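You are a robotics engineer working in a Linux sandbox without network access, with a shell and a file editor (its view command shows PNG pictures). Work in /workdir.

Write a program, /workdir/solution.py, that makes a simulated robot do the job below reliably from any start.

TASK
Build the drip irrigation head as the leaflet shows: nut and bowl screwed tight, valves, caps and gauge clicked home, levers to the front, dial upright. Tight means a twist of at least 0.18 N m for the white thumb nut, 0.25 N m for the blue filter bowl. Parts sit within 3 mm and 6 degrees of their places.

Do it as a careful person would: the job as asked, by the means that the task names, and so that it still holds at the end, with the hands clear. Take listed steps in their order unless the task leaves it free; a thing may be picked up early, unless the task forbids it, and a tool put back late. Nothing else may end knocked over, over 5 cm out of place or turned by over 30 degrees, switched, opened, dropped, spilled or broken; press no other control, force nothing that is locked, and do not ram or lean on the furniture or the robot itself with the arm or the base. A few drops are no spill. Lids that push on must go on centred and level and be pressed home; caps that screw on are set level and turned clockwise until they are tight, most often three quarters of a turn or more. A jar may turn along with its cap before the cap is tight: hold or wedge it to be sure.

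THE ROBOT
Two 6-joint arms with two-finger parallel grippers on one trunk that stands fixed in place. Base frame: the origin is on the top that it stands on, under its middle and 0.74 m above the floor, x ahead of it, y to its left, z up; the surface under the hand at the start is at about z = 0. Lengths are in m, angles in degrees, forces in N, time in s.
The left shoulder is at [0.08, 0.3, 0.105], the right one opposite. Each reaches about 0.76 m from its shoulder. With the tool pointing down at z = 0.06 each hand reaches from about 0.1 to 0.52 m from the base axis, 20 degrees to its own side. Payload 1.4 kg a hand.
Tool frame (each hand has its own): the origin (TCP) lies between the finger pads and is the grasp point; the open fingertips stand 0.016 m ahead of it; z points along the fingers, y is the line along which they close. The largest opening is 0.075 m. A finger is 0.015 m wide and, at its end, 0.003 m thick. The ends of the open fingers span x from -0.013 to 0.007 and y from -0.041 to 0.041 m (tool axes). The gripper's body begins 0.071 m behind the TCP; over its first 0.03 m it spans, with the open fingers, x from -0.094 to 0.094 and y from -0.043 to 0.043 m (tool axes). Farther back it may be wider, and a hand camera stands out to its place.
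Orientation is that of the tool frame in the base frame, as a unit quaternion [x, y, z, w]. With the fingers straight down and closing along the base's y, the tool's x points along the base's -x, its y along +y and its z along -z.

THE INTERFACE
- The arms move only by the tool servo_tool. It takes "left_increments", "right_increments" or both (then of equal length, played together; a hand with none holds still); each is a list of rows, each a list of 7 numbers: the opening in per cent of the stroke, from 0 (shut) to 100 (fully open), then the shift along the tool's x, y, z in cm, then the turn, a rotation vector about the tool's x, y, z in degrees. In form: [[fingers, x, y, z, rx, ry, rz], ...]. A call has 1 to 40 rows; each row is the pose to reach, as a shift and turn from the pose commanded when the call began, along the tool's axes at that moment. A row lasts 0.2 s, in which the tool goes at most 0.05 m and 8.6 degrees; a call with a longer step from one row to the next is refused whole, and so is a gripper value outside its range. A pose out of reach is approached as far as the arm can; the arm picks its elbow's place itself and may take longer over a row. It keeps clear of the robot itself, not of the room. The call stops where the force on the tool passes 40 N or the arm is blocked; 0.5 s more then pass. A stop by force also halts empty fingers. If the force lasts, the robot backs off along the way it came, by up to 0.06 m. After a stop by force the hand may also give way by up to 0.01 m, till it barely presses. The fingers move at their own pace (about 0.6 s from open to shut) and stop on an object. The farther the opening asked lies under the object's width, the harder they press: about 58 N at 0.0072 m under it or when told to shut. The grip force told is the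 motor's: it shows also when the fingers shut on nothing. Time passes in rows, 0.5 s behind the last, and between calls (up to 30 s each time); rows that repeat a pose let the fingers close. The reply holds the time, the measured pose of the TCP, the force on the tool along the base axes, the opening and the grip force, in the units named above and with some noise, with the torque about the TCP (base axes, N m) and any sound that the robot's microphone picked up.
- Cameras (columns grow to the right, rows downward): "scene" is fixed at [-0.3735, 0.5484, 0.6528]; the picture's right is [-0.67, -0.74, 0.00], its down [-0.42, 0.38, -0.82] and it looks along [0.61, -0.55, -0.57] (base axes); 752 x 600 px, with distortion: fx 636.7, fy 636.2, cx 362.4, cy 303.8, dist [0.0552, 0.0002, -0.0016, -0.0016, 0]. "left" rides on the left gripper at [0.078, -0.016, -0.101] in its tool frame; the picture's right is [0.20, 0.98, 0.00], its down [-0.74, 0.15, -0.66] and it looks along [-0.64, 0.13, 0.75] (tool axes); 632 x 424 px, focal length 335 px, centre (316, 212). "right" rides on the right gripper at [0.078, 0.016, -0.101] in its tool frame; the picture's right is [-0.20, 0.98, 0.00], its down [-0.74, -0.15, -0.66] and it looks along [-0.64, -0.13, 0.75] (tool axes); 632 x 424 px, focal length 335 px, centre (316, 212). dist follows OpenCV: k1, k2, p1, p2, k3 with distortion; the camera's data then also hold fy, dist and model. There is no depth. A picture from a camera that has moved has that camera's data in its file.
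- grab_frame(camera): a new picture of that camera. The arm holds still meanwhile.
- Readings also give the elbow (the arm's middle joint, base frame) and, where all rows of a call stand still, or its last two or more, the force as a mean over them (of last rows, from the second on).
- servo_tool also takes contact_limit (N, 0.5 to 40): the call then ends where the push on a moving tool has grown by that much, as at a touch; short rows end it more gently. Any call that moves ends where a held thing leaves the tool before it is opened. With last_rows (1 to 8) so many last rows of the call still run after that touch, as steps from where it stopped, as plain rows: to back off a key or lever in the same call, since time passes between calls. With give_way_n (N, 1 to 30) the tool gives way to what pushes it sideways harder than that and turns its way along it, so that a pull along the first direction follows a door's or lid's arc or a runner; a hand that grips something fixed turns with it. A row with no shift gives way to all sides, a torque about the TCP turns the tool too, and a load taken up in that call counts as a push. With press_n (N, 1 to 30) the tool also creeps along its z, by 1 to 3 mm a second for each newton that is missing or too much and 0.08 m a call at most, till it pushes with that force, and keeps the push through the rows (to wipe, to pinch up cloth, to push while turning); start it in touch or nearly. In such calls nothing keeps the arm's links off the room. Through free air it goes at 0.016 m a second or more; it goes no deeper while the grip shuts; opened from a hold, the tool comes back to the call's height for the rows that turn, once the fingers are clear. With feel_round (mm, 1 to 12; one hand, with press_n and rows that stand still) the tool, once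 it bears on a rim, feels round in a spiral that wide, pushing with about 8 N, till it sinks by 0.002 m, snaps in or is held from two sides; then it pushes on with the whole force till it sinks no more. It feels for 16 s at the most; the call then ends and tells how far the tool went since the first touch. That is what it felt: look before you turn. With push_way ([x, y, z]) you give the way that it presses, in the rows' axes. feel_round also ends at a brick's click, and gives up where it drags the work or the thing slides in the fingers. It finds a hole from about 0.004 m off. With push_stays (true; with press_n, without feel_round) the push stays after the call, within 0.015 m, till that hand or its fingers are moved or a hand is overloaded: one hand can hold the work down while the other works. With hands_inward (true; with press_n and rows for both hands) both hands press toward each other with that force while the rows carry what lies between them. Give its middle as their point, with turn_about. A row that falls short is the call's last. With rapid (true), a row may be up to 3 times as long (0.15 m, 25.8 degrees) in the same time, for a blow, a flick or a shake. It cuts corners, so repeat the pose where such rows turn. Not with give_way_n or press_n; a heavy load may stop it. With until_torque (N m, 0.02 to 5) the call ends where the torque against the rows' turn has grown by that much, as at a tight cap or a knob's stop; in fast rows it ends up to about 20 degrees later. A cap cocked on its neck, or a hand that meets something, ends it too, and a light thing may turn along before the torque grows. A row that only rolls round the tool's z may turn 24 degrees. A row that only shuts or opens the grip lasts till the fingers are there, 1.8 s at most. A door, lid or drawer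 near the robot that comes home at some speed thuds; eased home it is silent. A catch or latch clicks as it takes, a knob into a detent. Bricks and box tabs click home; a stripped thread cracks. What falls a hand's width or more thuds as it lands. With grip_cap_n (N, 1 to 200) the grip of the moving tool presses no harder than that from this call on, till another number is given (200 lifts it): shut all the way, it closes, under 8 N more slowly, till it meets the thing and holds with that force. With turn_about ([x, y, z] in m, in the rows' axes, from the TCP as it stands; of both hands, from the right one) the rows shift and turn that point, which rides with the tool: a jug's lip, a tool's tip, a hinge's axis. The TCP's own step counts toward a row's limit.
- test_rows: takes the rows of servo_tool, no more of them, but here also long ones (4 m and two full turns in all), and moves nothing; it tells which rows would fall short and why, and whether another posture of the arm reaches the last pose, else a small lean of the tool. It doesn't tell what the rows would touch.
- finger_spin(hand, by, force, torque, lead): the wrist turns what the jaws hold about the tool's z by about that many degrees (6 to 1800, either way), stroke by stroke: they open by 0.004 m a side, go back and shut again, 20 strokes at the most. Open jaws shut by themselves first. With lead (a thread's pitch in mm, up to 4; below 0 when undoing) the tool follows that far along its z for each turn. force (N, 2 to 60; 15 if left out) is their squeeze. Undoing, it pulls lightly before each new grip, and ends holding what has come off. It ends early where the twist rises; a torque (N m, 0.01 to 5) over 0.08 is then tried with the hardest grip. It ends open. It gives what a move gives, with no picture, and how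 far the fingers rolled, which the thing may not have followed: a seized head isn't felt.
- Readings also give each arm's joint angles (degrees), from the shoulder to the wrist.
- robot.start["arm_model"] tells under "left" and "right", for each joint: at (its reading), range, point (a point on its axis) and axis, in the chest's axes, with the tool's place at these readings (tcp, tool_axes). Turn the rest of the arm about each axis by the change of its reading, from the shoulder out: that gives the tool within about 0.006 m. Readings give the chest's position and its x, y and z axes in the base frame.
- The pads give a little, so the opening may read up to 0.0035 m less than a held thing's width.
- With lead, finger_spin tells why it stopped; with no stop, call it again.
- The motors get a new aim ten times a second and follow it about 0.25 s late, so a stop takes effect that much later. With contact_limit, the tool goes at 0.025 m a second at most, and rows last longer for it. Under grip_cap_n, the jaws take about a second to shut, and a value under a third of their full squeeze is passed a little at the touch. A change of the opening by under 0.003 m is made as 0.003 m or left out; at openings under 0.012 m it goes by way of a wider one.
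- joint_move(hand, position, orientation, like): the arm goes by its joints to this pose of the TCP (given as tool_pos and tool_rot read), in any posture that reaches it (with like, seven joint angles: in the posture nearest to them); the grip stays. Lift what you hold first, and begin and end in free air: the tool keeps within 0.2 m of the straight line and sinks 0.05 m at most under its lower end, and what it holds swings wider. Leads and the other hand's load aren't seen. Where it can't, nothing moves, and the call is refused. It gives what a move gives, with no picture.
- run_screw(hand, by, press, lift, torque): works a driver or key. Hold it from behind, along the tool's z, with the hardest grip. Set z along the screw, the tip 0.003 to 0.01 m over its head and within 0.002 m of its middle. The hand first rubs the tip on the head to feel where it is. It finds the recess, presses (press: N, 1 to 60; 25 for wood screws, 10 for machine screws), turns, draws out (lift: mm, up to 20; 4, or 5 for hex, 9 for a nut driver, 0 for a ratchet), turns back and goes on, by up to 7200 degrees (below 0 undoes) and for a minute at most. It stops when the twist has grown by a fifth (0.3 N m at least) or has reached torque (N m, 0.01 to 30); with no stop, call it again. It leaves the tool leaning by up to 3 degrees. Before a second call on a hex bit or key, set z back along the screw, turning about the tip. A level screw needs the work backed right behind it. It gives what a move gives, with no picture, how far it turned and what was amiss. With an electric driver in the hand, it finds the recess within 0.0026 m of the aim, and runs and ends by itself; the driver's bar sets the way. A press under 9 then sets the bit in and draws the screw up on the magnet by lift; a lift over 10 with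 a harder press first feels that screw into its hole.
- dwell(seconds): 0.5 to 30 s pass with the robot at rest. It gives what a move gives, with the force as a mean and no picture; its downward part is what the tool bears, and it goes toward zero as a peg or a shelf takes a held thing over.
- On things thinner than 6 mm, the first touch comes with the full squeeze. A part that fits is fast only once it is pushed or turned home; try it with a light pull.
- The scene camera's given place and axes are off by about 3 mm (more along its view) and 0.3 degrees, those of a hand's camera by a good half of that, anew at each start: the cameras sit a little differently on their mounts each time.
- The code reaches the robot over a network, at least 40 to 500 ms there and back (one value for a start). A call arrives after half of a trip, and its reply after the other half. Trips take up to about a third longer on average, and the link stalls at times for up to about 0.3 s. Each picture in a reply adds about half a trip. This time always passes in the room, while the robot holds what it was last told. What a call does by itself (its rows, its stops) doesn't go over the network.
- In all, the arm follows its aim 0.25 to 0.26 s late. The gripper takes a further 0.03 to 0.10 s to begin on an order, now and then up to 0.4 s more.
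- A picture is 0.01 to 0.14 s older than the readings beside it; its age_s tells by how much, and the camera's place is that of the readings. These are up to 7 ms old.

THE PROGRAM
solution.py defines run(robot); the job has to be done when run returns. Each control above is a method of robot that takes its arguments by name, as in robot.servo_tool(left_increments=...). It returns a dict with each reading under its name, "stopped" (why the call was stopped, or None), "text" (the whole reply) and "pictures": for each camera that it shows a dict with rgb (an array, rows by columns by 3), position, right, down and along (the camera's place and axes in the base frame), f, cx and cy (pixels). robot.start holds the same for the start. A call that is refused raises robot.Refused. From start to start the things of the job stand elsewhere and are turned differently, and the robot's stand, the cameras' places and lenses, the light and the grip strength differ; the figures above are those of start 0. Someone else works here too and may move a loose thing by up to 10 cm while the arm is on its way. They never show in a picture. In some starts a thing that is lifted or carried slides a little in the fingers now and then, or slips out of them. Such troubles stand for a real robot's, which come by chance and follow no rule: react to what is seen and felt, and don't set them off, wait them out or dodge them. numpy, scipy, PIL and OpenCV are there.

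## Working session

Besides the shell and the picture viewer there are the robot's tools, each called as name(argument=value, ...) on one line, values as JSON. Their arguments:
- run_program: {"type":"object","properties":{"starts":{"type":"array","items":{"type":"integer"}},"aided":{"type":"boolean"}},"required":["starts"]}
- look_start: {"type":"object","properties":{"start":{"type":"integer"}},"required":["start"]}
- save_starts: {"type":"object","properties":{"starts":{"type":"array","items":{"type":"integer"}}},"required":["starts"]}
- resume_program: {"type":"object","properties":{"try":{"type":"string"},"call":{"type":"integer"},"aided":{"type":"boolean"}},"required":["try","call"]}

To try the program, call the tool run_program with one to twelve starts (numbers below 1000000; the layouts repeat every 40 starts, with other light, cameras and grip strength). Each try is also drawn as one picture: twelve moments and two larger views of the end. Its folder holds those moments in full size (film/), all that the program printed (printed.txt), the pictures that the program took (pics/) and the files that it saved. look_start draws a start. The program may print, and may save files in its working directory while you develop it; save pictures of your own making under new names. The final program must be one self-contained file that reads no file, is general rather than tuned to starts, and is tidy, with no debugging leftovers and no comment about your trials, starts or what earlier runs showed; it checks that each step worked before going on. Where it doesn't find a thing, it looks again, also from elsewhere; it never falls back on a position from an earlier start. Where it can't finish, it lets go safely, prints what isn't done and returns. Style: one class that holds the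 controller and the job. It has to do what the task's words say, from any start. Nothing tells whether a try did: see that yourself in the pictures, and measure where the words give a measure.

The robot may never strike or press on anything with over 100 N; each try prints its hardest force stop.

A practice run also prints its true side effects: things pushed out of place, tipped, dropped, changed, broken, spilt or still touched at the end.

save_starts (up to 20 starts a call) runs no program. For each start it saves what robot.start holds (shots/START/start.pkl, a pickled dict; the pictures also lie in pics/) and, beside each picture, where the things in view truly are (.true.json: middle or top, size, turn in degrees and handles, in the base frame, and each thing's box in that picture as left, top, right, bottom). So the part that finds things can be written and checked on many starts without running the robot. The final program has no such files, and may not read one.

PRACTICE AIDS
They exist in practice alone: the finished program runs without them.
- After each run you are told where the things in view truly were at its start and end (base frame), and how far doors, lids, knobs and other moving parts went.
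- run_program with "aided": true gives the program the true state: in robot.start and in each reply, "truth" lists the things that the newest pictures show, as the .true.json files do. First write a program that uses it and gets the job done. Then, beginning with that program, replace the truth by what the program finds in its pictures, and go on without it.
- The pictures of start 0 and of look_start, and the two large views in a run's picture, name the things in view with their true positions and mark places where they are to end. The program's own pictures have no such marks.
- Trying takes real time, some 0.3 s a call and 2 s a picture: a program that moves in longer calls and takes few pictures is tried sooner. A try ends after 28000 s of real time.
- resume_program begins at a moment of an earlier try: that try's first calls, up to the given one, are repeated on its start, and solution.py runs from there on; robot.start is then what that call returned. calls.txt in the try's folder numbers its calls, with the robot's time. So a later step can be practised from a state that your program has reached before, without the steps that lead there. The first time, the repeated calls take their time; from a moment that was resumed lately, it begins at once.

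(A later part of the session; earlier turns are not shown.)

```bash
cd /workdir && cat src/60_do.py
```

```text
    # ------------------------------------------------------------ taking hold and letting go

    def choose_part(self, seat):
        """The part that is on its way to the seat already, or else the one that is easiest to get there."""
        def candidates():
            return [part for part in self.loose_parts(seat.kind) if part.quality > 0.9]

        if self.knows(seat.part) and seat.part.kind is seat.kind:
            return seat.part
        if not self.search(candidates, self.last_seen):
            raise Trouble("no %s is to be seen" % seat.kind.name)
        return min(candidates(), key=lambda part: self.plan(part, seat).cost)

    def bears_out(self, view, part):
        """Whether the view shows the part well at the place that it is thought to be."""
        kind, part.quality = part.kind, min(part.quality, 1.0)
        self.take_stock(view, part.pose[:3, 3])
        if part.kind is not kind or not self.knows(part):
            self.forget(part)
            raise Trouble("the %s is not where it was seen" % kind.name)
        return part.quality > 1.0

    def reach_for(self, part, seat):
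        """Brings a hand over the part for a close look, and returns the plan that holds after it.

        A part that this look doesn't show well is looked at from above as well.
        """
        plan, asked, seen_from_above = self.plan(part, seat), False, False
        for _ in range(5):
            if not np.isfinite(plan.cost):
                self.forget(part)
                raise Trouble("the %s cannot be gripped where it lies" % seat.kind.name)
            arm, tool = plan.arm, part.pose @ plan.grasp
            self.take_over(arm)
            self.trying = tool
            self.travel(arm, self.leaning(arm, self.drawn_back(arm, tool), PADS), opening_for(part.kind, plan.grasp))
            if not self.bears_out(self.look(arm), part) and not seen_from_above:
                seen_from_above = self.bears_out(self.look_at(arm, apply(part.pose, part.kind.middle)), part)
                if not seen_from_above:
                    self.forget(part)
                    raise Trouble("the %s does not show clearly" % seat.kind.name)
                plan = self.plan(part, seat)
                continue
            print("  seen %s q %.1f turn_known %s" % (part.kind.name, part.quality, part.turn_known), self.versus(part.kind, part.pose))  # dev
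            if part.kind.turns and part.pose[2, 2] > 0.9 and not (part.turn_known or asked):
                self.search(lambda: part.turn_known, part.pose[:3, 3], 4)
                asked = True
            plan = self.plan(part, seat, settled=True)
            change = twist_between(self.drawn_back(arm, part.pose @ plan.grasp), self.tool_of(arm))
            print("  plan %s %.1f lean %.0f change" % (plan.arm.name, plan.cost, angle_between((part.pose @ plan.grasp)[:3, 2], -Z) / DEG), change / UNITS)  # dev
            in_place = length(change[:3]) < 0.02 and length(change[3:]) < 40 * DEG
            if np.isfinite(plan.cost) and plan.arm is arm and in_place:
                return plan
        raise Trouble("the %s does not stay in view" % seat.kind.name)

    def come_down(self, arm, tool, place, clearance, deeper):
        """Brings the pads to the place from straight above."""
        self.approach(arm, tool, PADS, clearance, 1.0 * MM)
        free = arm.push
        for _ in range(3):
            self.sink(arm, PADS, place - deeper * Z, touching=False)
            height = apply(self.tool_of(arm), PADS)[2] - place[2]
            if height < 0.002 or arm.push > free + 6:
                break
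        print("  at grasp", twist_between(tool, self.tool_of(arm)) / UNITS, arm.push - free)  # dev
        if height > 0.004:
            raise Trouble("the fingers stand on something")
        self.trim(arm, PADS, place, 1.5 * MM)

    def slip_in(self, arm, tool):
        """Brings the fingers to that pose along their own line, going on wherever the robot's guard stops them."""
        for back, within in ((0.024, 0.003), (0, 0.002)):
            goal = tool @ pose(-back * Z)
            for _ in range(3):
                with suppress(Trouble):
                    self.glide(arm, goal, pace=0.25, touching=True)
                miss = np.abs(apply(inverse(goal) @ self.tool_of(arm), PADS) - PADS)
                print("  slip in", back, twist_between(goal, self.tool_of(arm)) / UNITS, miss / MM, arm.force, self.guard_room_at(arm, goal[None]) / MM)  # dev
                if miss[1] < within and miss.max() < 2 * within:
                    break
        if miss.max() > 0.005:
            raise Trouble("the fingers do not get round the part")

    def pick_up(self, part, plan):
        """Grips the part as planned and lifts it."""
        arm, kind, tool = plan.arm, part.kind, part.pose @ plan.grasp
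        arm.opening, self.trying = opening_for(kind, plan.grasp), tool
        place, slanted = apply(tool, PADS), abs(tool[2, 1]) > SLANT
        if kind is RING:
            place -= 0.004 * Z * (not self.on_stand(part))
            self.come_down(arm, tool, place, 0.01, 0.002)
        elif slanted or self.guard_room_at(arm, shifted(tool, np.outer([0, 0.02], Z))).min() < GUARD_ROOM + 0.004:
            self.slip_in(arm, tool @ pose(-0.003 * slanted * Z))
        else:
            self.come_down(arm, tool, place, 0.018, 0)
        self.squeeze(arm, span_of(kind, plan.grasp), kind.squeeze, kind.name)
        tool = self.tool_of(arm)
        if kind is RING and part.pose[2, 2] > 0.99:
            tool = shifted(tool, (place - apply(tool, PADS))[2] * Z)
        self.forget(part)
        part.grasp = part.gripped = centred(kind, inverse(tool) @ part.pose)
        part.gap, part.plan, part.troubles, arm.load = arm.gap, plan, 0, part
        self.glide(arm, self.lifted(arm, tool, 0.03 * Z))
        if abs(arm.gap - part.gap) > 0.003:
            self.glide(arm, tool, touching=True)
            self.let_go(arm, part.pose)
            raise Trouble("the %s slid through the fingers" % kind.name)
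        if kind.lever:
            self.check_load(arm, lever_shows=True)

    def squeeze(self, arm, span, force, name):
        self.set_fingers(arm, 0, rows=5, grip_cap_n=force)
        if not max(span - 0.005, span / 3) < arm.gap < span + 0.003:
            raise Trouble("the fingers did not close on the %s (gap %.0f mm)" % (name, arm.gap / MM))

    def check_load(self, arm, lever_shows=False):
        """Looks how the load sits in the fingers: as it was gripped, unless it has clearly slid.

        A valve's turn is read only where its lever shows, which it doesn't before the socket of its colour.
        """
        view, load = self.look(arm), arm.load
        tool, others = self.tool_of(arm), self.surroundings(view)

        def fitted(pitch, shift, swing, search, sunk=0, spin=0):
            guess = tool @ motion(PADS, np.r_[0, 0, 0, pitch * DEG * Y]) @ load.gripped
            guess = guess @ pose(-sunk * MM * Z, about(2, spin * DEG))
            doubt = spread_at(spread([shift * MM, 0.5 * MM, shift * MM], np.array([0.5, swing, 0.5]) * DEG),
                              tool @ pose(PADS), guess[:3, 3])
            doubt[3:, 3:] += np.outer(guess[:3, 2], guess[:3, 2]) * (4 * DEG * lever_shows) ** 2
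            return fit_model(view, in_shadow(load.kind.shape), guess, doubt, others, search)

        fit = best_fit(fitted(0, 0.8, 1.2, 0, spin=spin) for spin in ((0, -7, 7) if lever_shows else (0,)))
        slid = fitted(0, 4, 2, 28)
        if max(fit.score, slid.score) < 0.5:
            far = [fitted(pitch, 4, 5, 20) for pitch in (-10, 10, -22, 22)]
            far += [fitted(0, 4, 2, 20, sunk) for sunk in (14, 24) if load.kind.height > 0.06]
            swung = best_fit(far)
            slid = swung if swung.score > max(fit.score, slid.score) + 0.15 else slid
        print("  load %.2f %.1f" % (fit.score, fit.surprise), twist_between(load.gripped, inverse(tool) @ fit.pose) / UNITS, "slid %.2f" % slid.score, twist_between(load.gripped, inverse(tool) @ slid.pose) / UNITS, self.versus(load.kind, fit.pose))  # dev
        pixels = project(view, np.array([apply(one.pose, load.kind.middle) for one in (fit, slid)]))
        if slid.score > max(fit.score + (0.1 if length(pixels[1] - pixels[0]) > 4 else 0.3), 0.35):
            fit, load.gripped = slid, inverse(tool) @ slid.pose
        if fit.score > 0.3:
            turned = read_turn(view, load.kind, fit.pose)
            if turned is not None and load.kind is HEAD and load.turn_known and turned[:3, 0] @ fit.pose[:3, 0] > 0.97:
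                turned = turned_like(turned, fit.pose, 0.5)
            load.grasp = inverse(tool) @ (fit.pose if turned is None else turned)
            load.turn_known |= turned is not None
            load.gripped = turned_like(load.gripped, load.grasp)

    def let_go(self, arm, target):
        """Leaves the load at the target, and draws the hand back to where it has it in view."""
        self.relax(arm)
        part, arm.load = arm.load, None
        part.pose, part.quality = target, 1.0
        self.parts.append(part)
        opening = 0.013 if part.kind is RING else opening_for(part.kind, inverse(part.grasp)) - 0.002
        self.set_fingers(arm, opening, rows=3)
        self.draw_back(arm)

    def draw_back(self, arm):
        tool = self.tool_of(arm)
        above = self.lifted(arm, tool, 0.02 * Z)
        path = self.line_to(arm, above, PADS) + self.line_to(arm, self.drawn_back(arm, tool), PADS, above)
        self.follow(arm, path, 0.4, 2, touching=True)

    # ------------------------------------------------------------ bringing a part to a place

    def holding_at(self, arm, target, height=None):
        """The tool's pose with the load at the target, or with its foot at that height over it."""
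        return shifted(target, 0 if height is None else (height - target[2, 3]) * Z) @ inverse(arm.load.grasp)

    def foot_of(self, arm):
        return (self.tool_of(arm) @ arm.load.grasp)[:3, 3]

    def carry(self, arm):
        """Carries the load over the best place for it, and returns the place and the pose to rest at."""
        place, target = self.choose_place(arm, False)
        for _ in range(3):
            self.trying = self.holding_at(arm, target)
            height = 0.158 if place.final and place.kind is RING else target[2, 3] + place.rise + 0.006
            self.travel(arm, self.leaning(arm, self.holding_at(arm, target, height), arm.load.grasp[:3, 3]))
            self.check_load(arm)
            before, (place, target) = target, self.choose_place(arm, True)
            turned = angle_between(self.trying[:3, 0], self.holding_at(arm, target)[:3, 0])
            if length(target[:3, 3] - before[:3, 3]) < 0.002 and turned < 20 * DEG:
                return place, target
        raise Trouble("the %s does not sit still in the fingers" % arm.load.kind.name)

    def pass_rim(self, arm, target, rim, bottom, narrow):
        """Lowers the load's foot past a rim; where it stands on the rim, it lifts it and tries round about."""
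        entry, depth = max(rim - 0.004, bottom), max(rim - 0.014, bottom - 0.002 * narrow)
        for offset in SEEK:
            aim = shifted(target, offset)
            self.approach(arm, self.holding_at(arm, aim, entry), arm.load.grasp[:3, 3], rim + 0.004 - entry,
                          (0.6 if narrow else 1.5) * MM)
            if narrow or offset.any():
                self.check_load(arm)
                self.trim(arm, arm.load.grasp[:3, 3], aim[:3, 3], 0.4 * MM)
            foot, goal = arm.load.grasp[:3, 3], self.holding_at(arm, aim, entry)
            print("  over rim %.0f" % (rim / MM), twist_between(target, self.tool_of(arm) @ arm.load.grasp) / UNITS)  # dev
            free, flex = arm.push, FLEX * min(1, angle_between(goal[:3, 2], -Z) / (25 * DEG)) ** 2
            self.sink(arm, foot, apply(goal, foot), self.line_to(arm, self.holding_at(arm, aim, depth), foot, goal))
            rest = arm.aim
            for force in (0, 3, 8) if narrow else (0, 3):
                if force:
                    self.press(arm, rest, foot, force)
                print("  sunk", force, twist_between(target, self.tool_of(arm) @ arm.load.grasp) / UNITS, arm.push - free, self.versus(arm.load.kind, target))  # dev
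                height = self.foot_of(arm)[2] + flex * max(arm.push - free, 0)
                if self.snaps or height < max(rim - 0.0035, (rim + bottom) / 2):
                    return
            self.glide(arm, self.holding_at(arm, aim, rim + 0.007), foot, touching=True)
        raise Trouble("the %s does not go in" % arm.load.kind.name)

    def set_down(self, arm, place, target):
        """Lowers the load until it rests at the target."""
        height = target[2, 3]
        for rim, following in zip(place.rims, place.rims[1:] + [None]):
            self.pass_rim(arm, target, rim, height if following is None else following + 0.005, following is None)
        if place.pushed:
            return self.push_home(arm)
        foot = arm.load.grasp[:3, 3]
        if not place.rims:
            self.approach(arm, self.holding_at(arm, target), foot, 0.008, 1.5 * MM)
            self.sink(arm, foot, target[:3, 3] - 0.003 * Z)
        for press in (0.002, 0.006, 0.012):
            print("  down", twist_between(target, self.tool_of(arm) @ arm.load.grasp) / UNITS, arm.push, self.versus(arm.load.kind, target))  # dev
            if self.foot_of(arm)[2] < height + (0.0015 if place.rims else 0.0028):
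                return
            self.glide(arm, self.holding_at(arm, target, height - press), foot, touching=True)
        if self.foot_of(arm)[2] > height + (0.004 if place.rims or place.final else 0.011):
            raise Trouble("the %s does not come down to its place" % arm.load.kind.name)

    def push_home(self, arm):
        """Pushes the load down, ever harder, until it clicks."""
        rest = arm.aim
        for force in range(8, 45, 4):
            if self.snaps or self.press(arm, rest, arm.load.grasp[:3, 3], force)["stopped"]:
                break
        print("  pushed", force, arm.force, self.foot_of(arm) / MM, self.versus(arm.load.kind, self.tool_of(arm) @ arm.load.grasp))  # dev
        self.drive(arm, [rest], 0.25)
        if not self.snaps:
            raise Trouble("the %s did not click home" % arm.load.kind.name)

    def press_ring(self, part, seat):
        """Presses down the ring where it hangs cocked on the neck.

        While its high side stands over the neck, both fingertips tip that side down and draw it off the neck's top.
        Once it is all round the neck, they take the neck between them and push the ring to the shoulder.
        """
        high = np.arctan2(-part.pose[1, 2], -part.pose[0, 2])
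        steep = part.pose[2, 2] < np.cos(19 * DEG)
        gap, radius, across, depth = (0.03, 0.017, 0, 0.07) if steep else (0.053, 0, 90, 0.057)
        spot = make_place(RING, pose(seat.pose[:3, 3] * [1, 1, 0] + radius * heading(high) + depth * Z))
        spins, tilts = lattice(high + (across + np.array([0, 12, -12, 180, 192, 168])) * DEG,
                               np.arange(168, 193, 6) * DEG).T
        ways = pose(axes=about(2, spins) @ about(1, tilts)) @ pose(-TIPS)
        costs = np.array([self.grasp_costs(arm, part, spot, ways) + self.turn_away(arm, spot.pose @ ways, False)
                          + 2 * np.abs(np.sin(spins - high - across * DEG)) for arm in self.arms])
        if not np.isfinite(costs.min()):
            raise Trouble("neither hand can press the ring down")
        side, best = np.unravel_index(costs.argmin(), costs.shape)
        arm, tool = self.arms[side], spot.pose @ ways[best]
        self.take_over(arm)
        self.trying = tool
        self.travel(arm, self.leaning(arm, shifted(tool, (0.155 - depth) * Z), TIPS), gap)
        self.look(arm)
        self.approach(arm, tool, TIPS, (0.088 if steep else 0.08) - depth, 0.8 * MM)
        drawn = shifted(tool, 0.01 * steep * heading(high))
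        path = self.line_to(arm, tool, TIPS) + self.line_to(arm, drawn, TIPS, tool)
        self.follow(arm, path, 0.1, 2, touching=True)
        print("  ring pressed", arm.name, steep, twist_between(tool, self.tool_of(arm)) / UNITS, arm.force, self.versus(RING, seat.pose))  # dev
        if not steep and apply(self.tool_of(arm), TIPS)[2] > depth + 0.006:
            self.press(arm, arm.aim, TIPS, 6)
            print("  harder", twist_between(tool, self.tool_of(arm)) / UNITS, arm.force, self.versus(RING, seat.pose))  # dev
        self.relax(arm)

    # ------------------------------------------------------------ screwing

    def best_stroke(self, part, seat):
        """The arm that can turn the part farthest at a time, and its tool poses along that stroke."""
        tilts = np.array([0, 8, -8, 16, -16, 24, -24]) * DEG
        grasps = pose(seat.thread.grip * Z, about(2, -SPINS)[:, None] @ about(1, np.pi - tilts)) @ pose(-PADS)
        place = make_place(part.kind, seat.loose.pose)
        place.rise, strokes = -0.005, []
        for arm in self.arms:
            costs = self.grasp_costs(arm, part, place, grasps)
            for first, tilt in np.argwhere(np.isfinite(costs)):
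                spins = np.roll(np.arange(len(SPINS)), -first)
                spins = spins[:np.argmin(np.isfinite(costs[spins, tilt]))]
                merit = len(spins) - 0.25 * costs[spins, tilt].sum() - abs(tilts[tilt]) / (5 * DEG)
                if len(spins) > 3:
                    strokes.append((merit, arm, place.pose @ grasps[spins, tilt]))
        if not strokes:
            raise Trouble("neither hand can turn the %s" % part.kind.name)
        return max(strokes, key=lambda stroke: stroke[0])[1:]

    def withstands(self, arm, tool, axis, twist):
        """Turns the gripped part on in small steps, and tells whether it holds out against that twist."""
        held = 0
        for angle in np.arange(3, 25, 3) * DEG:
            self.follow(arm, [self.angles_for(arm, motion(axis, np.r_[0, 0, -0.003, -angle * Z]) @ tool)], 0.3, 2, True)
            print("  firm %.0f" % (angle / DEG), arm.twist, twist_between(tool, self.tool_of(arm)) / UNITS)  # dev
            held += arm.twist > twist
            if held == 2 or arm.twist > 1.3 * twist:
                return True
        return False

    def screw_tight(self, part, seat):
        """Turns the part clockwise, stroke by stroke, until it takes clearly more twist than it has to hold."""
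        kind, thread = part.kind, seat.thread
        arm, tools = self.best_stroke(part, seat)
        at = door = int(np.abs(self.angles_for(arm, tools)[:, 5]).argmin())
        travel, step = seat.loose.pose[2, 3] - seat.pose[2, 3], thread.pitch / len(SPINS)
        sunk = np.clip(seat.loose.pose[2, 3] - part.pose[2, 3], 0, travel)
        opening, self.trying = min(kind.width + 0.015, STROKE), tools[door]
        self.take_over(arm)
        self.travel(arm, self.leaning(arm, shifted(tools[door], (kind.height - thread.grip + 0.02) * Z), PADS), opening)
        self.look(arm)
        self.glide(arm, shifted(tools[door], -sunk * Z))
        print("  stroke", arm.name, len(tools), door, "lean %.0f" % (angle_between(tools[0, :3, 2], -Z) / DEG))  # dev
        twists, firm, tight = [], False, False
        for _ in range(int((travel + 3 * thread.pitch) / step / (len(tools) - 1)) + 4):
            stroke = shifted(tools, -min(sunk, travel) * Z)
            self.follow(arm, self.angles_for(arm, stroke[at::-1]), hold=2)
            self.trim(arm, PADS, apply(stroke[0], PADS), 1.2 * MM)
            force = np.interp((sunk - travel) / thread.pitch, (1, 3), (30, 58)) if firm else 22
            self.squeeze(arm, kind.width, force, kind.name)
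            running = np.clip(np.median(twists), 0.04, 0.14) if twists else 0.1
            tight = firm and self.withstands(arm, self.tool_of(arm), seat.pose[:3, 3], running + 1.5 * thread.twist)
            if not tight:
                pace = 1.0 if sunk + len(tools) * step < travel - 0.2 * thread.pitch else 0.55
                path = self.angles_for(arm, shifted(stroke[1 + 2 * firm:], -0.004 * Z))
                stopped = self.follow(arm, path, pace, 2, True, until_torque=0.16)["stopped"]
                twists.append(arm.twist)
            at = int(length(twist_between(self.tool_of(arm), stroke)[:, 3:]).argmin())
            sunk += at * step
            part.pose = shifted(seat.loose.pose, -min(sunk, travel) * Z)
            print("  stroke at %d sunk %.1f" % (at, sunk / MM), arm.twist, twist_between(stroke[at], self.tool_of(arm)) / UNITS, self.versus(kind, seat.pose))  # dev
            arm.opening = opening
            self.relax(arm, 3)
            if tight:
                break
            firm = bool(stopped) or twists[-1] > running + 0.12 or sunk > travel + 0.7 * thread.pitch
        self.follow(arm, self.angles_for(arm, stroke[np.linspace(at, door, abs(at - door) + 1, dtype=int)]), hold=2)
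        self.glide(arm, shifted(stroke[door], max(kind.height - thread.grip + 0.02, 0.05) * Z))
        if not tight:
            raise Trouble("the %s does not come tight" % kind.name)

    # ------------------------------------------------------------ the job

    def tick_off(self, part, seat):
        part.pose, part.fitted, seat.done = turned_like(seat.pose, part.pose), True, True

    def inspect_ring(self, arm, part, seat):
        """Looks how the ring lies round the neck, and ticks its seat off if it is down on the shoulder."""
        tool = self.tool_of(arm)
        self.glide(arm, shifted(tool, (0.17 - tool[2, 3]) * Z), touching=True)
        for _ in range(3):
            view = self.look_at(arm, seat.pose[:3, 3] + 0.01 * Z)
            others = self.surroundings(view, but=part)
            doubt = spread([0.7 * MM] * 3, [DEG] * 3)
            down = fit_model(view, RING.shape, shifted(seat.pose, MM * Z), doubt, others, 0, (3, 2, 2))
            fit = find_ring(view, [*(self.bench @ RING_ON_NECK), shifted(seat.pose, 0.02 * Z)], others)
            print("  ring %.2f %.2f n %d tilt %.0f high %.0f z %.1f" % (down.score, fit.score, fit.count, np.arccos(fit.pose[2, 2]) / DEG, np.arctan2(-fit.pose[1, 2], -fit.pose[0, 2]) / DEG, fit.pose[2, 3] / MM), self.versus(RING, seat.pose))  # dev
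            if down.score > max(fit.score - 0.17, 0.5):
                return self.tick_off(part, seat)
            if fit.score > 0.55:
                part.pose = fit.pose
                return None
        self.forget(part)
        raise Trouble("the ring is not on the neck")

    def inspect(self, arm, part, seat):
        """Looks whether the part sits at its seat, and if so ticks the seat off."""
        view, kind = self.look(arm), part.kind
        doubt = spread(np.array([0.5, 0.5, 3]) * MM, np.array([2, 2, 0.01]) * DEG)
        others = self.surroundings(view, but=part)
        fit = best_fit(fit_model(view, kind.shape, shifted(seat.pose, rise * Z), doubt, others)
                       for rise in (0, 0.004, 0.008))
        miss = twist_between(seat.pose, fit.pose)
        print("  inspect %s score %.2f n %d" % (kind.name, fit.score, fit.count), miss / UNITS, self.versus(kind, seat.pose))  # dev
        if fit.score < 0.35 or length(miss[:3]) > 0.003:
            self.take_stock(view, seat.pose[:3, 3])
            raise Trouble("the %s does not sit right" % kind.name)
        self.tick_off(part, seat)

    def advance(self, seat):
        """Takes a part one move nearer to being fitted at the seat."""
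        if self.busy.load is None:
            part = seat.part = self.choose_part(seat)
            away = length((part.pose - seat.pose)[:2, 3])
            if seat.thread and away < 0.004:
                self.screw_tight(part, seat)
                return self.inspect(self.busy, part, seat)
            if part.kind is RING and away < 0.01:
                self.press_ring(part, seat)
                return self.inspect_ring(self.busy, part, seat)
            self.pick_up(part, self.reach_for(part, seat))
        arm, part = self.busy, self.busy.load
        if not self.deliver(arm).final or seat.thread:
            return
        if seat.final.pushed:
            self.tick_off(part, seat)
        elif part.kind is RING:
            self.inspect_ring(arm, part, seat)
        else:
            self.inspect(arm, part, seat)

    def deliver(self, arm):
        """Brings the load to its next place, and returns that place."""
        place, target = self.carry(arm)
        print("  to", "final" if place.final else "spare", target[:3, 3] / MM, "lean %.0f" % (angle_between(self.holding_at(arm, target)[:3, 2], -Z) / DEG))  # dev
        self.snaps = 0
        self.places_used.append(place)
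        self.set_down(arm, place, target)
        self.let_go(arm, target)
        return place

    def back_off(self):
        """After a trouble, lifts the hand clear and notes its pose as one to avoid."""
        arm = self.busy
        if self.trying is not None:
            self.failed.append(self.trying)
        self.trying = None
        if arm.load is not None:
            arm.load.troubles += 1
            if arm.load.troubles > 1:
                self.send_aside(arm.load)
        elif arm.opening < 0.001:
            self.set_fingers(arm, max(arm.gap + 0.012, 0.02))
        if self.tool_of(arm)[2, 3] < 0.22:
            self.draw_back(arm)

    def persist(self, step, done, troubles):
        """Repeats the step until done() holds, backing off after each trouble; tells whether it came to that."""
        action = step
        for _ in range(2 * troubles + 12):
            try:
                if action is step and (done() or troubles <= 0):
                    break
                action()
                action = step
            except Trouble as trouble:
                print("Trouble: %s." % trouble)
                troubles -= action is step
                action = self.back_off if action is step else step
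        return done()

    def fill(self, seat):
        self.failed, self.places_used, self.last_seen = [], [], None
        if not self.persist(lambda: self.advance(seat), lambda: seat.done, 16):
            raise Trouble("the %s could not be fitted" % seat.kind.name)

    def prepare(self):
        self.find_bench()
        self.make_seats()
        for arm in self.arms:
            self.find_errors(arm)
        self.search(self.all_found)

    def clear_away(self):
        """Puts down what a hand still holds, and parks both arms."""
        def step():
            arm = self.busy
            if arm.load is not None:
                self.send_aside(arm.load)
                self.deliver(arm)
            self.take_over(self.other(arm))
            self.take_over(arm)

        def parked():
            return all(arm.load is None and np.abs(arm.q - parked_posture(arm)).max() <= 5 * DEG for arm in self.arms)

        self.persist(step, parked, 4)

    def build(self):
        try:
            self.prepare()
            for seat in self.seats:
                self.fill(seat)
        except Trouble as trouble:
            print("Stopped: %s." % trouble)
        self.clear_away()
        left = [seat.kind.name for seat in self.seats if not seat.done] if self.seats else ["all parts"]
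        print("Not fitted: %s." % ", ".join(left) if left else "The head is built.")
```

```bash
cd /workdir && cat src/00_head.py src/50_plan.py src/26_parts.py
```

```text
"""Builds the drip irrigation head of the leaflet with a two-armed robot."""
from contextlib import suppress
from types import SimpleNamespace

import cv2
import numpy as np
from scipy.spatial import ConvexHull
from scipy.spatial.transform import Rotation

MM = 0.001
DEG = np.pi / 180
X, Y, Z = np.eye(3)


# ---------------------------------------------------------------- poses

def turn(vector):
    """Rotation matrix of a rotation vector."""
    return cv2.Rodrigues(np.asarray(vector, float))[0]


def about(axis, angle):
    """Rotation matrices about the axis of that number."""
    result = np.zeros(np.shape(angle) + (3, 3))
    i, j = (axis + 1) % 3, (axis + 2) % 3
    result[..., axis, axis] = 1
    result[..., i, i] = result[..., j, j] = np.cos(angle)
    result[..., j, i] = np.sin(angle)
    result[..., i, j] = -result[..., j, i]
    return result


def turn_vector(matrix):
    return Rotation.from_matrix(matrix.reshape(-1, 3, 3)).as_rotvec().reshape(matrix.shape[:-1])


def pose(position=(0, 0, 0), axes=np.eye(3)):
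    result = np.zeros(np.broadcast_shapes(np.shape(position)[:-1], np.shape(axes)[:-2]) + (4, 4))
    result[..., :3, :3], result[..., :3, 3], result[..., 3, 3] = axes, position, 1
    return result


def inverse(p):
    back = np.swapaxes(p[..., :3, :3], -1, -2)
    return pose(-(back @ p[..., :3, 3:])[..., 0], back)


def apply(p, points):
    if p.ndim == 2:
        return np.asarray(points) @ p[:3, :3].T + p[:3, 3]
    return np.asarray(points) @ np.swapaxes(p[..., :3, :3], -1, -2) + p[..., None, :3, 3]


def shifted(p, shift):
    return pose(p[..., :3, 3] + shift, p[..., :3, :3])


def nudged(p, twist):
    """The pose shifted by twist[:3] and turned about its origin by twist[3:] (base axes)."""
    return pose(p[:3, 3] + twist[:3], turn(twist[3:]) @ p[:3, :3])


def twist_between(start, end):
    turned = turn_vector(end[..., :3, :3] @ np.swapaxes(start[..., :3, :3], -1, -2))
    return np.concatenate([end[..., :3, 3] - start[..., :3, 3], turned], -1)


def motion(pivot, twist):
    """The change of frame that a twist about the pivot makes."""
    return nudged(pose(pivot), twist) @ pose(-np.asarray(pivot))


def length(v):
    return np.linalg.norm(v, axis=-1)


def unit(v):
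    v = np.asarray(v, float)
    return v / (length(v)[..., None] + 1e-12)


def angle_between(a, b):
    return np.arctan2(length(np.cross(a, b)), (np.asarray(a) * b).sum(-1))


def wrap(angle, period=2 * np.pi):
    return (angle + period / 2) % period - period / 2


def heading(angle):
    return about(2, angle)[..., 0]


def spread(*sigmas):
    return np.diag(np.square(np.concatenate([np.atleast_1d(s) for s in sigmas]).astype(float)))


def spread_at(covariance, frame, point):
    """A twist's covariance, given about a frame's origin in its axes, as it is about the point in base axes."""
    change = np.kron(np.eye(2), frame[:3, :3])
    change[:3, 3:] = np.cross(frame[:3, :3], point - frame[:3, 3], axis=0)
    return change @ covariance @ change.T


    # ------------------------------------------------------------ choosing grasps and places

    def make_seats(self):
        """The parts' seats in the leaflet's order.

        Heights are those of a part's foot: where it is to end, where it rests before it is fastened, and where
        it passes the rims on its way down.
        """
        def add(kind, y, home, loose, rims, fastening=None, thread=None):
            def place(final):
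                return make_place(kind, self.bench @ pose([0, y * MM, loose * MM]), np.array(rims) * MM, final,
                                  pushed=final and fastening == "push")

            self.seats.append(SimpleNamespace(kind=kind, pose=self.bench @ pose([0, y * MM, home * MM]), done=False,
                                              part=None, loose=place(False), final=place(True), thread=thread))

        add(RING, FILTER_Y, 50, 68, [])
        for number in range(4):
            add(PACK, FILTER_Y, 72 + 14 * number, 72 + 14 * number, [138, 125])
        add(NUT, FILTER_Y, 128, 135, [138], "screw", SimpleNamespace(pitch=1.2 * MM, grip=9 * MM, twist=0.18))
        add(BOWL, FILTER_Y, 56, 65, [143, 128, 72], "screw", SimpleNamespace(pitch=3 * MM, grip=57 * MM, twist=0.25))
        add(GAUGE, GAUGE_Y, 44, 46, [58], "push")
        add(CAP, FILTER_Y, 155, 158, [167], "push")
        for colour, y in SOCKET_Y.items():
            add(VALVES[colour], y, 44, 46, [58], "push")
        for y in SOCKET_Y.values():
            add(HEAD, y, 100, 102, [112], "push")

    def free_spots(self, part, reach=0.0):
        """Clear spots on the bench that suit the one arm, the other, or both."""
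        spans = [np.arange(low + 0.12, high - 0.1, 0.025) for low, high in BENCH_TOP.T]
        points = apply(self.bench, lattice(*spans, [0]))
        solids = joined(self.fixed_solids(), self.loose_solids(but=part), self.leaflet, self.frame())
        room = np.minimum(distance_to(solids, points + 0.012 * Z, 0.1),
                          distance_to(solids, points + 0.1 * Z, 0.12) - 0.015)
        strain = np.array([(length((points - arm.base)[:, :2]) - 0.29) ** 2 for arm in self.arms])
        spots = []
        for weights in ((1, 0), (0, 1), (1, 1)) * 2:
            best = np.argmin(weights @ strain - 0.6 * room)
            if room[best] > 0.02 + max(part.kind.width / 2, reach):
                spots.append(points[best])
            room = np.where(length(points - points[best]) < 0.08, 0, room)
        return spots

    def spare_places(self, part, lying, drop=0.0):
        """Places to put the part down at, upright or lying, to be gripped anew; it is let go that high over them."""
        kind = part.kind
        if kind is RING:
            return [] if lying else [make_place(kind, self.bench @ pose(RING_STAND + 0.002 * Z), drop=drop)]
        if lying:
            rests = {round(rest[2, 2], 1): rest for rest in kind.rests[::-1] if abs(rest[2, 2]) < 0.6}
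            return [make_place(kind, pose(spot, about(2, yaw)) @ rest, drop=drop) for rest in rests.values()
                    for spot in self.free_spots(part, 0.55 * kind.height) for yaw in SPINS[::2]]
        stands = apply(self.bench, RACK_HOLES if kind.racked else RACK_TOPS)
        room = distance_to(self.loose_solids(but=part), stands + 0.01 * Z)
        if kind.racked:
            return [make_place(kind, pose(hole), [0.022], drop=drop) for hole in stands[room > 0.012]]
        stands = stands[room > kind.width / 2 + 0.004] if kind is not BOWL else []
        return [make_place(kind, pose(spot), drop=drop) for spot in (*self.free_spots(part), *stands)]

    def grasp_costs(self, arm, part, place, grasps, slant=SLANT):
        """What speaks against holding the part at that place, and just above it, by each of the grasps.

        Fingers that close on a steeper slant than usual stay a little higher, off the bench. A ring that leans is
        best taken on its high side.
        """
        kind, tools = part.kind, (place.pose @ grasps).reshape(-1, 4, 4)
        costs = np.full(len(tools), np.inf)
        lean = np.arccos(-tools[:, 2, 2].clip(-1, 1))
        chosen = np.nonzero((lean < (26 if place.pushed else 61) * DEG) & (np.abs(tools[:, 2, 1]) < slant))[0]
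        tools = shifted(tools, np.outer(np.abs(tools[:, 2, 1]) > SLANT, 0.004 * Z))
        stages = np.array([tools[chosen], shifted(tools[chosen], place.rise * Z)])
        near = room_in_joints(backward(arm.base, stages)).min(0) > -6 * DEG
        chosen, stages = chosen[near], stages[:, near]
        if len(chosen):
            solids = self.obstacles(arm, but=part, parked=True)
            if kind is RING:
                solids = solids[length((solids["centre"] - place.pose[:3, 3])[:, :2]) > 0.01]
            q = self.angles_for(arm, stages)
            spare = room_in_joints(q).min(0)
            rooms = self.rooms(arm, q, solids, min(kind.width + 0.012, STROKE), floor=-0.001)
            rooms = rooms.reshape(q.shape[:2] + (-1,)).min(0)
            rooms[:, FINGERTIP_BALLS:] -= 0.002
            cost = 2 * np.maximum(1 - spare / (7 * DEG), 0) ** 2 + 0.3 * (np.maximum(1 - rooms / 0.012, 0) ** 2).sum(1)
            cost += 10 * np.maximum(1 - rooms[:, -1] / GUARD_ROOM, 0) ** 2
            cost += (lean[chosen] / ((14 if place.pushed else 40) * DEG)) ** 2
            if kind is RING and place.pose[2, 2] < 0.99:
                cost += 4 - 4 * (stages[0, :, :2, 3] - place.pose[:2, 3]) @ unit(-place.pose[:2, 2]) / 0.026
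            else:
                cost += (tools[chosen, 2, 1] / 0.15) ** 2
            cost += 0.15 * (q[0, :, 5] / (90 * DEG)) ** 2 + (length(stages[0, :, :2, 3] - arm.base[:2]) / 0.45) ** 4
            for failed in self.failed:
                away = twist_between(failed, stages[0])
                cost += 3 * np.exp(-(length(away[:, :3]) / 0.025) ** 2 - (length(away[:, 3:]) / (20 * DEG)) ** 2)
            if kind is RING and place.final:
                outward = unit((place.pose[:3, 3] - arm.base) * [1, 1, 0])
                cost += 1 + (stages[0, :, :3, 3] - place.pose[:3, 3]) @ outward / 0.026
            lack = np.max([-3 * rooms[:, :FINGERTIP_BALLS].min(1) / MM, -rooms.min(1) / MM, 6 * (1 - spare / DEG)], 0)
            lack = np.maximum(lack, 0)
            costs[chosen] = np.where(lack < 4.5, cost + 3 * np.minimum(lack, 1) + 3 * lack, np.inf)
        return costs.reshape(grasps.shape[:-2])

    def on_stand(self, ring):
        """Whether the ring lies level on its stand, where alone it can be gripped as the way over the spindle needs."""
        return length(ring.pose[:3, 3] - apply(self.bench, RING_STAND)) < 0.007 and ring.pose[2, 2] > 0.99

    def turn_away(self, arm, tools, settled):
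        """What it costs to bring the hand round to those poses; more so once it has had its look."""
        turned = length(twist_between(self.tool_of(arm), tools.reshape(-1, 4, 4))[:, 3:]).reshape(tools.shape[:-2])
        if arm is not self.busy:
            return 0 * turned + (3 if settled else 0.8)
        return np.minimum(turned / (30 * DEG), 3) if settled else 0.1 * turned

    def plan(self, part, seat, settled=False):
        """The arm and the grasp with which the part's cheapest way to its seat begins.

        Each of the places that it may pass through gets the cost from there on, for each turn of the part.
        """
        kind = part.kind
        grasps, own = self.grasps[kind.name]
        here = make_place(kind, part.pose)
        slant = 0.51 if kind is RING or abs(part.pose[2, 2]) < 0.6 else SLANT
        first = np.array([self.grasp_costs(arm, part, here, grasps, slant) + own
                          + self.turn_away(arm, part.pose @ grasps, settled) for arm in self.arms])
        places = [] if kind is RING and not self.on_stand(part) else [seat.final]
        tables, total, to_go = [], first + np.inf, None
        for enough, *spares in ((9,), (15, False), (24, True), (0, True, 0.006)) if np.isfinite(first.min()) else ():
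            if spares:
                places = places + self.spare_places(part, *spares)
            tables += [[self.grasp_costs(arm, part, place, grasps) for arm in self.arms]
                       for place in places[len(tables):]]
            if not places:
                continue
            turned = np.stack([np.roll(tables, -spin, 2) for spin in range(len(SPINS))], 1)
            barred = np.array([place.barred for place in places])
            final = np.array([[place.final] for place in places])
            to_go = barred + np.where(final, 0, 9 if kind is RING else np.inf)
            for _ in range(4):
                onward = (turned + to_go[..., None, None, None]).min((0, 1))
                again = barred + 4 + (turned + own + onward).min((2, 3, 4))
                to_go = np.where(final, to_go, np.minimum(to_go, again))
            if kind is GAUGE and not part.turn_known:
                onward = (turned + np.where(final, np.inf, to_go)[..., None, None, None]).min((0, 1))
            total = first + onward
            if total.min() < first.min() + enough:
                break
        side, spin, tilt = np.unravel_index(total.argmin(), total.shape)
        return SimpleNamespace(cost=total.min(), arm=self.arms[side], grasp=grasps[spin, tilt],
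                               places=places, to_go=to_go)

    def send_aside(self, part, drop=0.0):
        """Changes the plan for a held part: it is put down next, or let go that high, if need be where it lay."""
        places = self.spare_places(part, False, drop) + self.spare_places(part, True, drop)
        to_go = [place.barred + 3 * (abs(place.pose[2, 2]) < 0.9) + 3 * part.troubles * len(place.rims)
                 for place in places]
        if lowest_point(placed(part.kind.shape, part.pose)) < 0.003:
            places.append(make_place(part.kind, part.pose, drop=drop))
            to_go.append(places[-1].barred + 12)
        part.plan = SimpleNamespace(places=places, to_go=np.array(to_go))

    def choose_place(self, arm, settled):
        """The best place for the load as it sits in the fingers, and the pose that it is to rest at."""
        load = arm.load
        grasps = pose(axes=about(2, SPINS)) @ inverse(load.grasp)
        for drop in (None, 0, 0.004, 0.008, 0.012):
            if drop is not None:
                self.send_aside(load, drop)
            places = load.plan.places
            costs = load.plan.to_go + [self.grasp_costs(arm, load, place, grasps)
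                                       + self.turn_away(arm, place.pose @ grasps, settled) for place in places]
            if load.kind is GAUGE and not load.turn_known:
                costs[[place.final for place in places]] = np.inf
            if np.isfinite(costs).any():
                number, spin = np.unravel_index(costs.argmin(), costs.shape)
                return places[number], places[number].pose @ pose(axes=about(2, SPINS[spin]))
        raise Trouble("the %s cannot be put anywhere as it is held" % load.kind.name)


# How things look against the bench: their range of brightness, two hue parts, and the spread of these.
TINTS = np.array([[-0.55, 0.1, 0, 0, 0.07], [0.16, 1, -0.05, -0.16, 0.07], [-3, -0.6, -0.07, -0.21, 0.11],
                  [-1.4, -0.05, 0.23, 0.35, 0.09], [-2, -0.25, 1.0, 0.45, 0.22], [-1.5, -0.15, 0.63, 1.05, 0.15],
                  [-1.7, 0, 0.2, 1.1, 0.25], [-2, -0.25, -0.88, 0, 0.24], [-1.8, -0.2, -0.52, -0.98, 0.28]], np.float32)
PLAIN, WHITE = range(2)


def misfits(tint):
    """How unlike each of the tints a colour code is."""
    low, high, first, second, width = TINTS.T.reshape((5, -1) + (1,) * (tint.ndim - 1))
    beyond = np.maximum(low - tint[..., 0], 0) + np.maximum(tint[..., 0] - high, 0)
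    return (beyond / 0.06) ** 2 + ((tint[..., 1] - first) ** 2 + (tint[..., 2] - second) ** 2) / width ** 2


def tint_of(colour):
    return misfits(colour_code(np.log((np.asarray(colour) + 12.0) / np.add(COLOURS["bench"], 12)))).argmin(0)


def enlarged(view, values, stride):
    small = values.reshape(tuple(-(-view.size[::-1] // stride)) + values.shape[1:]).astype(np.float32)
    return cv2.warpAffine(small, np.eye(2, 3) * stride, tuple(view.size), borderMode=cv2.BORDER_REPLICATE)


def grown(mask, radius):
    return cv2.dilate(np.uint8(mask), cv2.getStructuringElement(cv2.MORPH_ELLIPSE, (2 * radius + 1,) * 2)) > 0


def weigh_colours(view, bench, known, unknown):
    """Notes, for each tint and pixel, how much better it explains the picture than the bench and the known solids.

    The looks of the unknown solids, and of all beyond the bench, say nothing.
    """
    eye, ways = view.pose[:3, 3], rays(view, pixel_grid(view, 3))
    solids = joined(known, unknown)
    depth, which, colour = cast(solids, eye, ways)
    spots = apply(inverse(bench), eye + depth[:, None] * ways)[:, :2]
    strange = (which >= len(known)) | ((spots < BENCH_TOP[0]) | (spots > BENCH_TOP[1])).any(1) | (depth > 0.75)
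    hand = grown(enlarged(view, np.isfinite(screen_depth(view, ways)), 3) > 0.2, 2)
    strange = grown(enlarged(view, strange, 3) > 0.2, 4)
    code = colour_code(np.log(view.image + 12))
    bare = (enlarged(view, which < 0, 3) > 0.9) & ~strange & ~hand
    typical = np.median(code[bare], 0) if bare.sum() > 500 else np.float32([5.0, 0.14, 0.32])
    bare &= (np.abs(code - typical - [-0.16, 0, 0]) < [0.36, 0.1, 0.13]).all(-1)
    sums = cv2.blur(np.float32(np.dstack([code - typical, np.ones(bare.shape)]) * bare[..., None]), (61, 61))
    sums = cv2.blur(sums, (61, 61))
    view.misfits = np.minimum(misfits(code - typical - sums[..., :3] / (sums[..., 3:] + 0.02)), 9)
    tints = np.where(which < 0, PLAIN, tint_of(colour))
    shiny = (which >= 0) & solids["shiny"][which]
    explained = np.where(strange, np.float32(4), np.float32(9))
    for tint, misfit in enumerate(view.misfits):
        shown = grown(enlarged(view, (tints == tint) | shiny & (tint <= WHITE), 3) > 0.2, 2)
        explained = np.where(shown & ~strange, np.minimum(explained, misfit), explained)
    view.gains = np.clip((explained - view.misfits) / 5, -1, 1) * ~hand
    view.unexplained = ~strange


def silhouette(view, shape, others, count=26):
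    """Pixels at which the shape shows, with their tints, the area of each and the share that is not hidden."""
    eye, middle = view.pose[:3, 3], shape["centre"].mean(0)
    radius = (length(shape["centre"] - middle) + length(shape["half"][:, 1:])).max()
    corners = project(view, middle + radius * np.vstack([view.pose[:3, :3].T, -view.pose[:3, :3].T]))
    low, high = corners.min(0), corners.max(0)
    pixels = lattice(*np.linspace(low - 0.08 * (high - low), high + 0.08 * (high - low), count).T)
    ways = rays(view, pixels)
    depth, which, colour = cast(shape, eye, ways)
    pixels, ways, depth, colour = (values[which >= 0] for values in (pixels, ways, depth, colour))
    open_ = inside(view, pixels, 0) & np.isinf(screen_depth(view, ways))
    shown = open_ & (cast(others, eye, ways)[0] > depth - 0.002)
    tints = tint_of(colour)
    return SimpleNamespace(pixels=pixels[shown], tints=tints[shown], area=np.prod(1.16 * (high - low) / (count - 1)),
                           share=shown.sum() / max(len(shown), 1), whole=open_.sum() / max(len(shown), 1))


def gain_of(view, outline, shifts=np.zeros((1, 2))):
    """The area, in pixels, that a silhouette explains at each of the shifts."""
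    counted = outline.tints != PLAIN
    x, y = np.moveaxis(np.rint(outline.pixels[counted, None] + shifts).astype(int), -1, 0)
    within = (x >= 0) & (y >= 0) & (x < view.size[0]) & (y < view.size[1])
    return (view.gains[outline.tints[counted, None], y * within, x * within] * within).sum(0) * outline.area


def bare_share(view, outline):
    """The share of a silhouette in which the bench shows instead."""
    x, y = np.rint(outline.pixels[outline.tints != PLAIN]).astype(int).T
    return np.mean(view.misfits[PLAIN, y, x] < 3) if len(x) else 0.0


def resting_doubt(kind, p, reach):
    """How a part that rests at that pose may lie otherwise, as the covariance of a twist about its foot."""
    upright = abs(p[2, 2]) > 0.95
    spin = 0.01 if kind.turns == 0 or kind is GAUGE else 15
    doubt = spread([reach, reach, 0.6 * MM], np.array([0.3, 0.3, 0.01] if upright else [1.5, 1.5, 10]) * DEG)
    doubt[3:, 3:] += np.outer(p[:3, 2], p[:3, 2]) * (spin * DEG) ** 2
    if p[2, 3] > 0.004 and upright and p[2, 2] > 0:
        doubt[3:5, 3:5] += np.eye(2) * (2.5 * DEG) ** 2
    if kind is RING and p[2, 2] < 0.99:
        doubt += spread([0, 0, 2 * MM], [4 * DEG, 4 * DEG, 0])
    return spread_at(doubt, pose(apply(p, kind.middle)), p[:3, 3])


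def read_dial(view, p):
    """The gauge's pose, turned so that it agrees with the dial's needle and figures; None if they don't show."""
    angles = np.arange(0, 360, 3) * DEG
    points = apply(p, np.arange(5, 14)[:, None, None] * MM * heading(angles) + 0.0438 * Z)
    rim = points[-1, ::5]
    if unit(view.pose[:3, 3] - rim[0]) @ p[:3, 2] < 0.4 or not in_sight(view, rim, joined()).all():
        return None
    darkness = -np.log(sample(view.image, project(view, points))[..., 1] + 12)
    darkness -= np.mean([np.roll(darkness, k, 1) for k in range(-7, 8)], 0)
    needle, figures = darkness[:4].mean(0), darkness[6:].mean(0)
    best = needle.argmax()
    if needle[best] < 0.01 + 1.8 * needle[np.abs(wrap(angles - angles[best])) > 25 * DEG].max():
        return None
    rough = angles[best] - 135 * DEG
    fine = np.angle(figures @ np.exp(8j * angles)) / 8
    return p @ pose(axes=about(2, rough + wrap(fine - rough, 45 * DEG)))


def read_barbs(view, p):
    """The head's pose, turned so that its barbs lie on dark lines that stand out; None if that is unclear."""
    if unit(view.pose[:3, 3] - p[:3, 3]) @ p[:3, 2] < 0.5:
        return None
    angles = np.arange(0, 360, 1.5) * DEG
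    barbs = apply(p, 0.0078 * heading(angles + 45 * DEG) + np.arange(22, 31, 1.5)[:, None, None] * MM * Z)
    across = unit(np.cross(p[:3, 2], barbs - view.pose[:3, 3]))
    left, middle, right = (np.log(sample(view.image, project(view, barbs + k * MM * across)) + 12)
                           for k in (-2.8, 0, 2.8))
    ridge = np.sqrt(((left - middle) * (right - middle)).mean(-1).clip(0, 0.15 ** 2))
    merit = (ridge - 0.2 * middle.mean(-1)).reshape(-1, 60).mean(0)
    merit = np.mean([np.roll(merit, k) for k in range(-6, 7)], 0)
    best = angles[merit.argmax()]
    lead = merit.max() - merit[np.abs(wrap(angles[:60] - best, 90 * DEG)) > 22 * DEG].max()
    view.lead = lead  # dev
    return p @ pose(axes=about(2, wrap(best, 90 * DEG))) if lead > 0.04 else None


def read_turn(view, kind, p):
    """The pose with the turn about the part's axis that the view shows, or None."""
    return read_dial(view, p) if kind is GAUGE else read_barbs(view, p) if kind is HEAD else p


def turned_like(p, old, share=1.0):
    """The pose, turned about its own axis by that share of the way to the old one."""
    across = old[:3, 0] @ p[:3, :3]
    return p @ pose(axes=about(2, share * np.arctan2(across[1], across[0])))


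def wrong_end(view, kind, p):
    """From 0 to 1: how clearly a cap or a head shows the camera its other end than the pose has it."""
    facing = unit(view.pose[:3, 3] - apply(p, kind.middle)) @ p[:3, 2]
    level = (kind.shape[1]["centre"][2] + kind.shape[1]["half"][2]) * (facing > 0)
    circles = [radius * heading(np.arange(12) * 30 * DEG) + level * Z for radius in (0.003, 0.0098)]
    middle, rim = (np.median(np.log(sample(view.image, project(view, apply(p, circle))) + 12)) for circle in circles)
    hollow = np.clip((rim - middle - 0.1) / 0.25, 0, 1)
    return abs(hollow - (facing < 0)) * min(abs(facing) / 0.25, 1)


def judge(view, kind, guess, others):
    """Fits a resting part near the guess, and tells how well its edges and its colours bear that out."""
    fit = fit_model(view, kind.shape, guess, resting_doubt(kind, guess, 4 * MM), others, 0, (4, 2.5, 2))
    fit.kind, fit.outline = kind, silhouette(view, placed(kind.shape, fit.pose), others, 40)
    fit.gain = gain_of(view, fit.outline)[0]
    fit.cover = fit.gain / (fit.outline.area * max((fit.outline.tints != PLAIN).sum(), 1))
    fit.merit = fit.gain * (0.25 + fit.score)
    if kind is CAP or kind is HEAD:
        fit.merit *= (1 - 0.35 * wrong_end(view, kind, fit.pose)) * (0.9 if fit.pose[2, 2] < -0.5 else 1)
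    fit.quality = fit.score * fit.outline.share ** 2 / length(fit.pose[:3, 3] - view.pose[:3, 3])
    return fit


def find_ring(view, guesses, others):
    """The best fit of the ring near any of the guesses."""
    doubt = spread(np.array([1.2, 1.2, 2]) * MM, np.array([4, 4, 0.01]) * DEG)
    rough = [fit_model(view, RING.shape, guess, doubt, others, 0, (4,)) for guess in guesses]
    rough.sort(key=lambda fit: -fit.score)
    return best_fit(fit_model(view, RING.shape, fit.pose, doubt, others, 0, (3, 2, 2)) for fit in rough[:6])


def guesses_at(view, kind, pixel, size, stations, others):
    """The likeliest poses of a part that shows at that pixel: at its stations, or resting on the bench."""
    trials = []
    scale = view.f / length(on_plane(view, pixel, 0.015) - view.pose[:3, 3])
    reach = 0.3 * max(kind.height, kind.width) * scale + 0.25 * size
    shifts = lattice(*[np.linspace(-reach, reach, 15)] * 2)
    spins = np.arange(0, 360 / kind.turns, 20) * DEG if kind.turns and kind is not GAUGE else np.zeros(1)
    for rest in kind.rests:
        height = apply(rest, kind.middle)[2]
        found = []
        for yaw in spins if abs(rest[2, 2]) > 0.95 else np.arange(0, 360, 20) * DEG:
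            p = pose(on_plane(view, pixel, height) * [1, 1, 0], about(2, yaw)) @ rest
            gains = gain_of(view, silhouette(view, placed(kind.shape, p), others[:0], 20), shifts)
            best = on_plane(view, pixel + shifts[gains.argmax()], height)
            if kind is RING or distance_to(others, best[None])[0] > 0:
                found.append((gains.max(), pose(best * [1, 1, 0], about(2, yaw)) @ rest))
        trials += sorted(found, key=lambda trial: -trial[0])[:1 if abs(rest[2, 2]) > 0.95 else 3]
    shifts *= (3 if kind.racked or kind is RING else 0.009 * scale) / reach
    for station in stations:
        middle = apply(station, kind.middle)
        if length(project(view, middle) - pixel) < kind.height * scale + size:
            found = station @ pose(axes=about(2, spins))
            gains = np.array([gain_of(view, silhouette(view, placed(kind.shape, p), others), shifts) for p in found])
            spin, shift = np.unravel_index((gains * (1 - 0.002 * length(shifts))).argmax(), gains.shape)
            best = on_plane(view, project(view, middle) + shifts[shift], middle[2])
            trials.append((1.15 * gains[spin, shift], shifted(found[spin], best - middle)))
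    return trials


def mark_explained(view, shape):
    """Takes the pixels that a part shows at out of the further search."""
    outline = silhouette(view, shape, shape[:0], 60)
    mask = np.zeros(view.unexplained.shape, np.uint8)
    for x, y in np.rint(outline.pixels).astype(int):
        cv2.circle(mask, (x, y), 2 + int(np.sqrt(outline.area)), 1, -1)
    view.unexplained &= mask == 0
    view.gains[:, mask > 0] = np.minimum(view.gains[:, mask > 0], 0)


def find_parts(view, kinds, stations, others, wanted=lambda point: True):
    """Fits of the parts that explain the patches of colour which are still unexplained."""
    found = []
    for tint in dict.fromkeys(tint_of(COLOURS[kind.colour]) for kind in kinds):
        rivals = [kind for kind in kinds if tint_of(COLOURS[kind.colour]) == tint]
        tried = np.zeros(view.unexplained.shape, bool)
        for _ in range(14):
            patches = np.uint8((view.gains[tint] > 0.6) & (view.misfits[tint] < 4) & view.unexplained & ~tried)
            patches = cv2.morphologyEx(patches, cv2.MORPH_OPEN, np.ones((2, 2)))
            _, labels, stats, centres = cv2.connectedComponentsWithStats(patches)
            spots = on_plane(view, centres, 0.015)
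            areas = stats[:, 4] * (length(spots - view.pose[:3, 3]) / view.f) ** 2
            areas[0] = 0
            areas *= [area > 6e-5 and wanted(spot) for area, spot in zip(areas, spots)]
            if not areas.any():
                break
            best = areas.argmax()
            size = stats[best, 2:4].max()
            trials = [(gain, kind, p) for kind in rivals
                      for gain, p in guesses_at(view, kind, centres[best], size, stations(kind), others)]
            trials.sort(key=lambda trial: -trial[0])
            fits = [judge(view, kind, p, others) for gain, kind, p in trials[:6] if gain > 0.75 * trials[0][0] > 0]
            fit = max(fits, key=lambda fit: fit.merit, default=None)
            if fit is not None and hasattr(view, 'tried'): view.tried.append((fit, fits))  # dev
            if (fit is not None and fit.score > 0.35 and fit.cover > 0.45
                    and fit.outline.share > 0.45 and fit.outline.whole > 0.62):
                found.append(fit)
                mark_explained(view, placed(fit.kind.shape, fit.pose))
                others = joined(others, placed(fit.kind.shape, fit.pose))
            else:
                tried |= labels == best
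    return found
```

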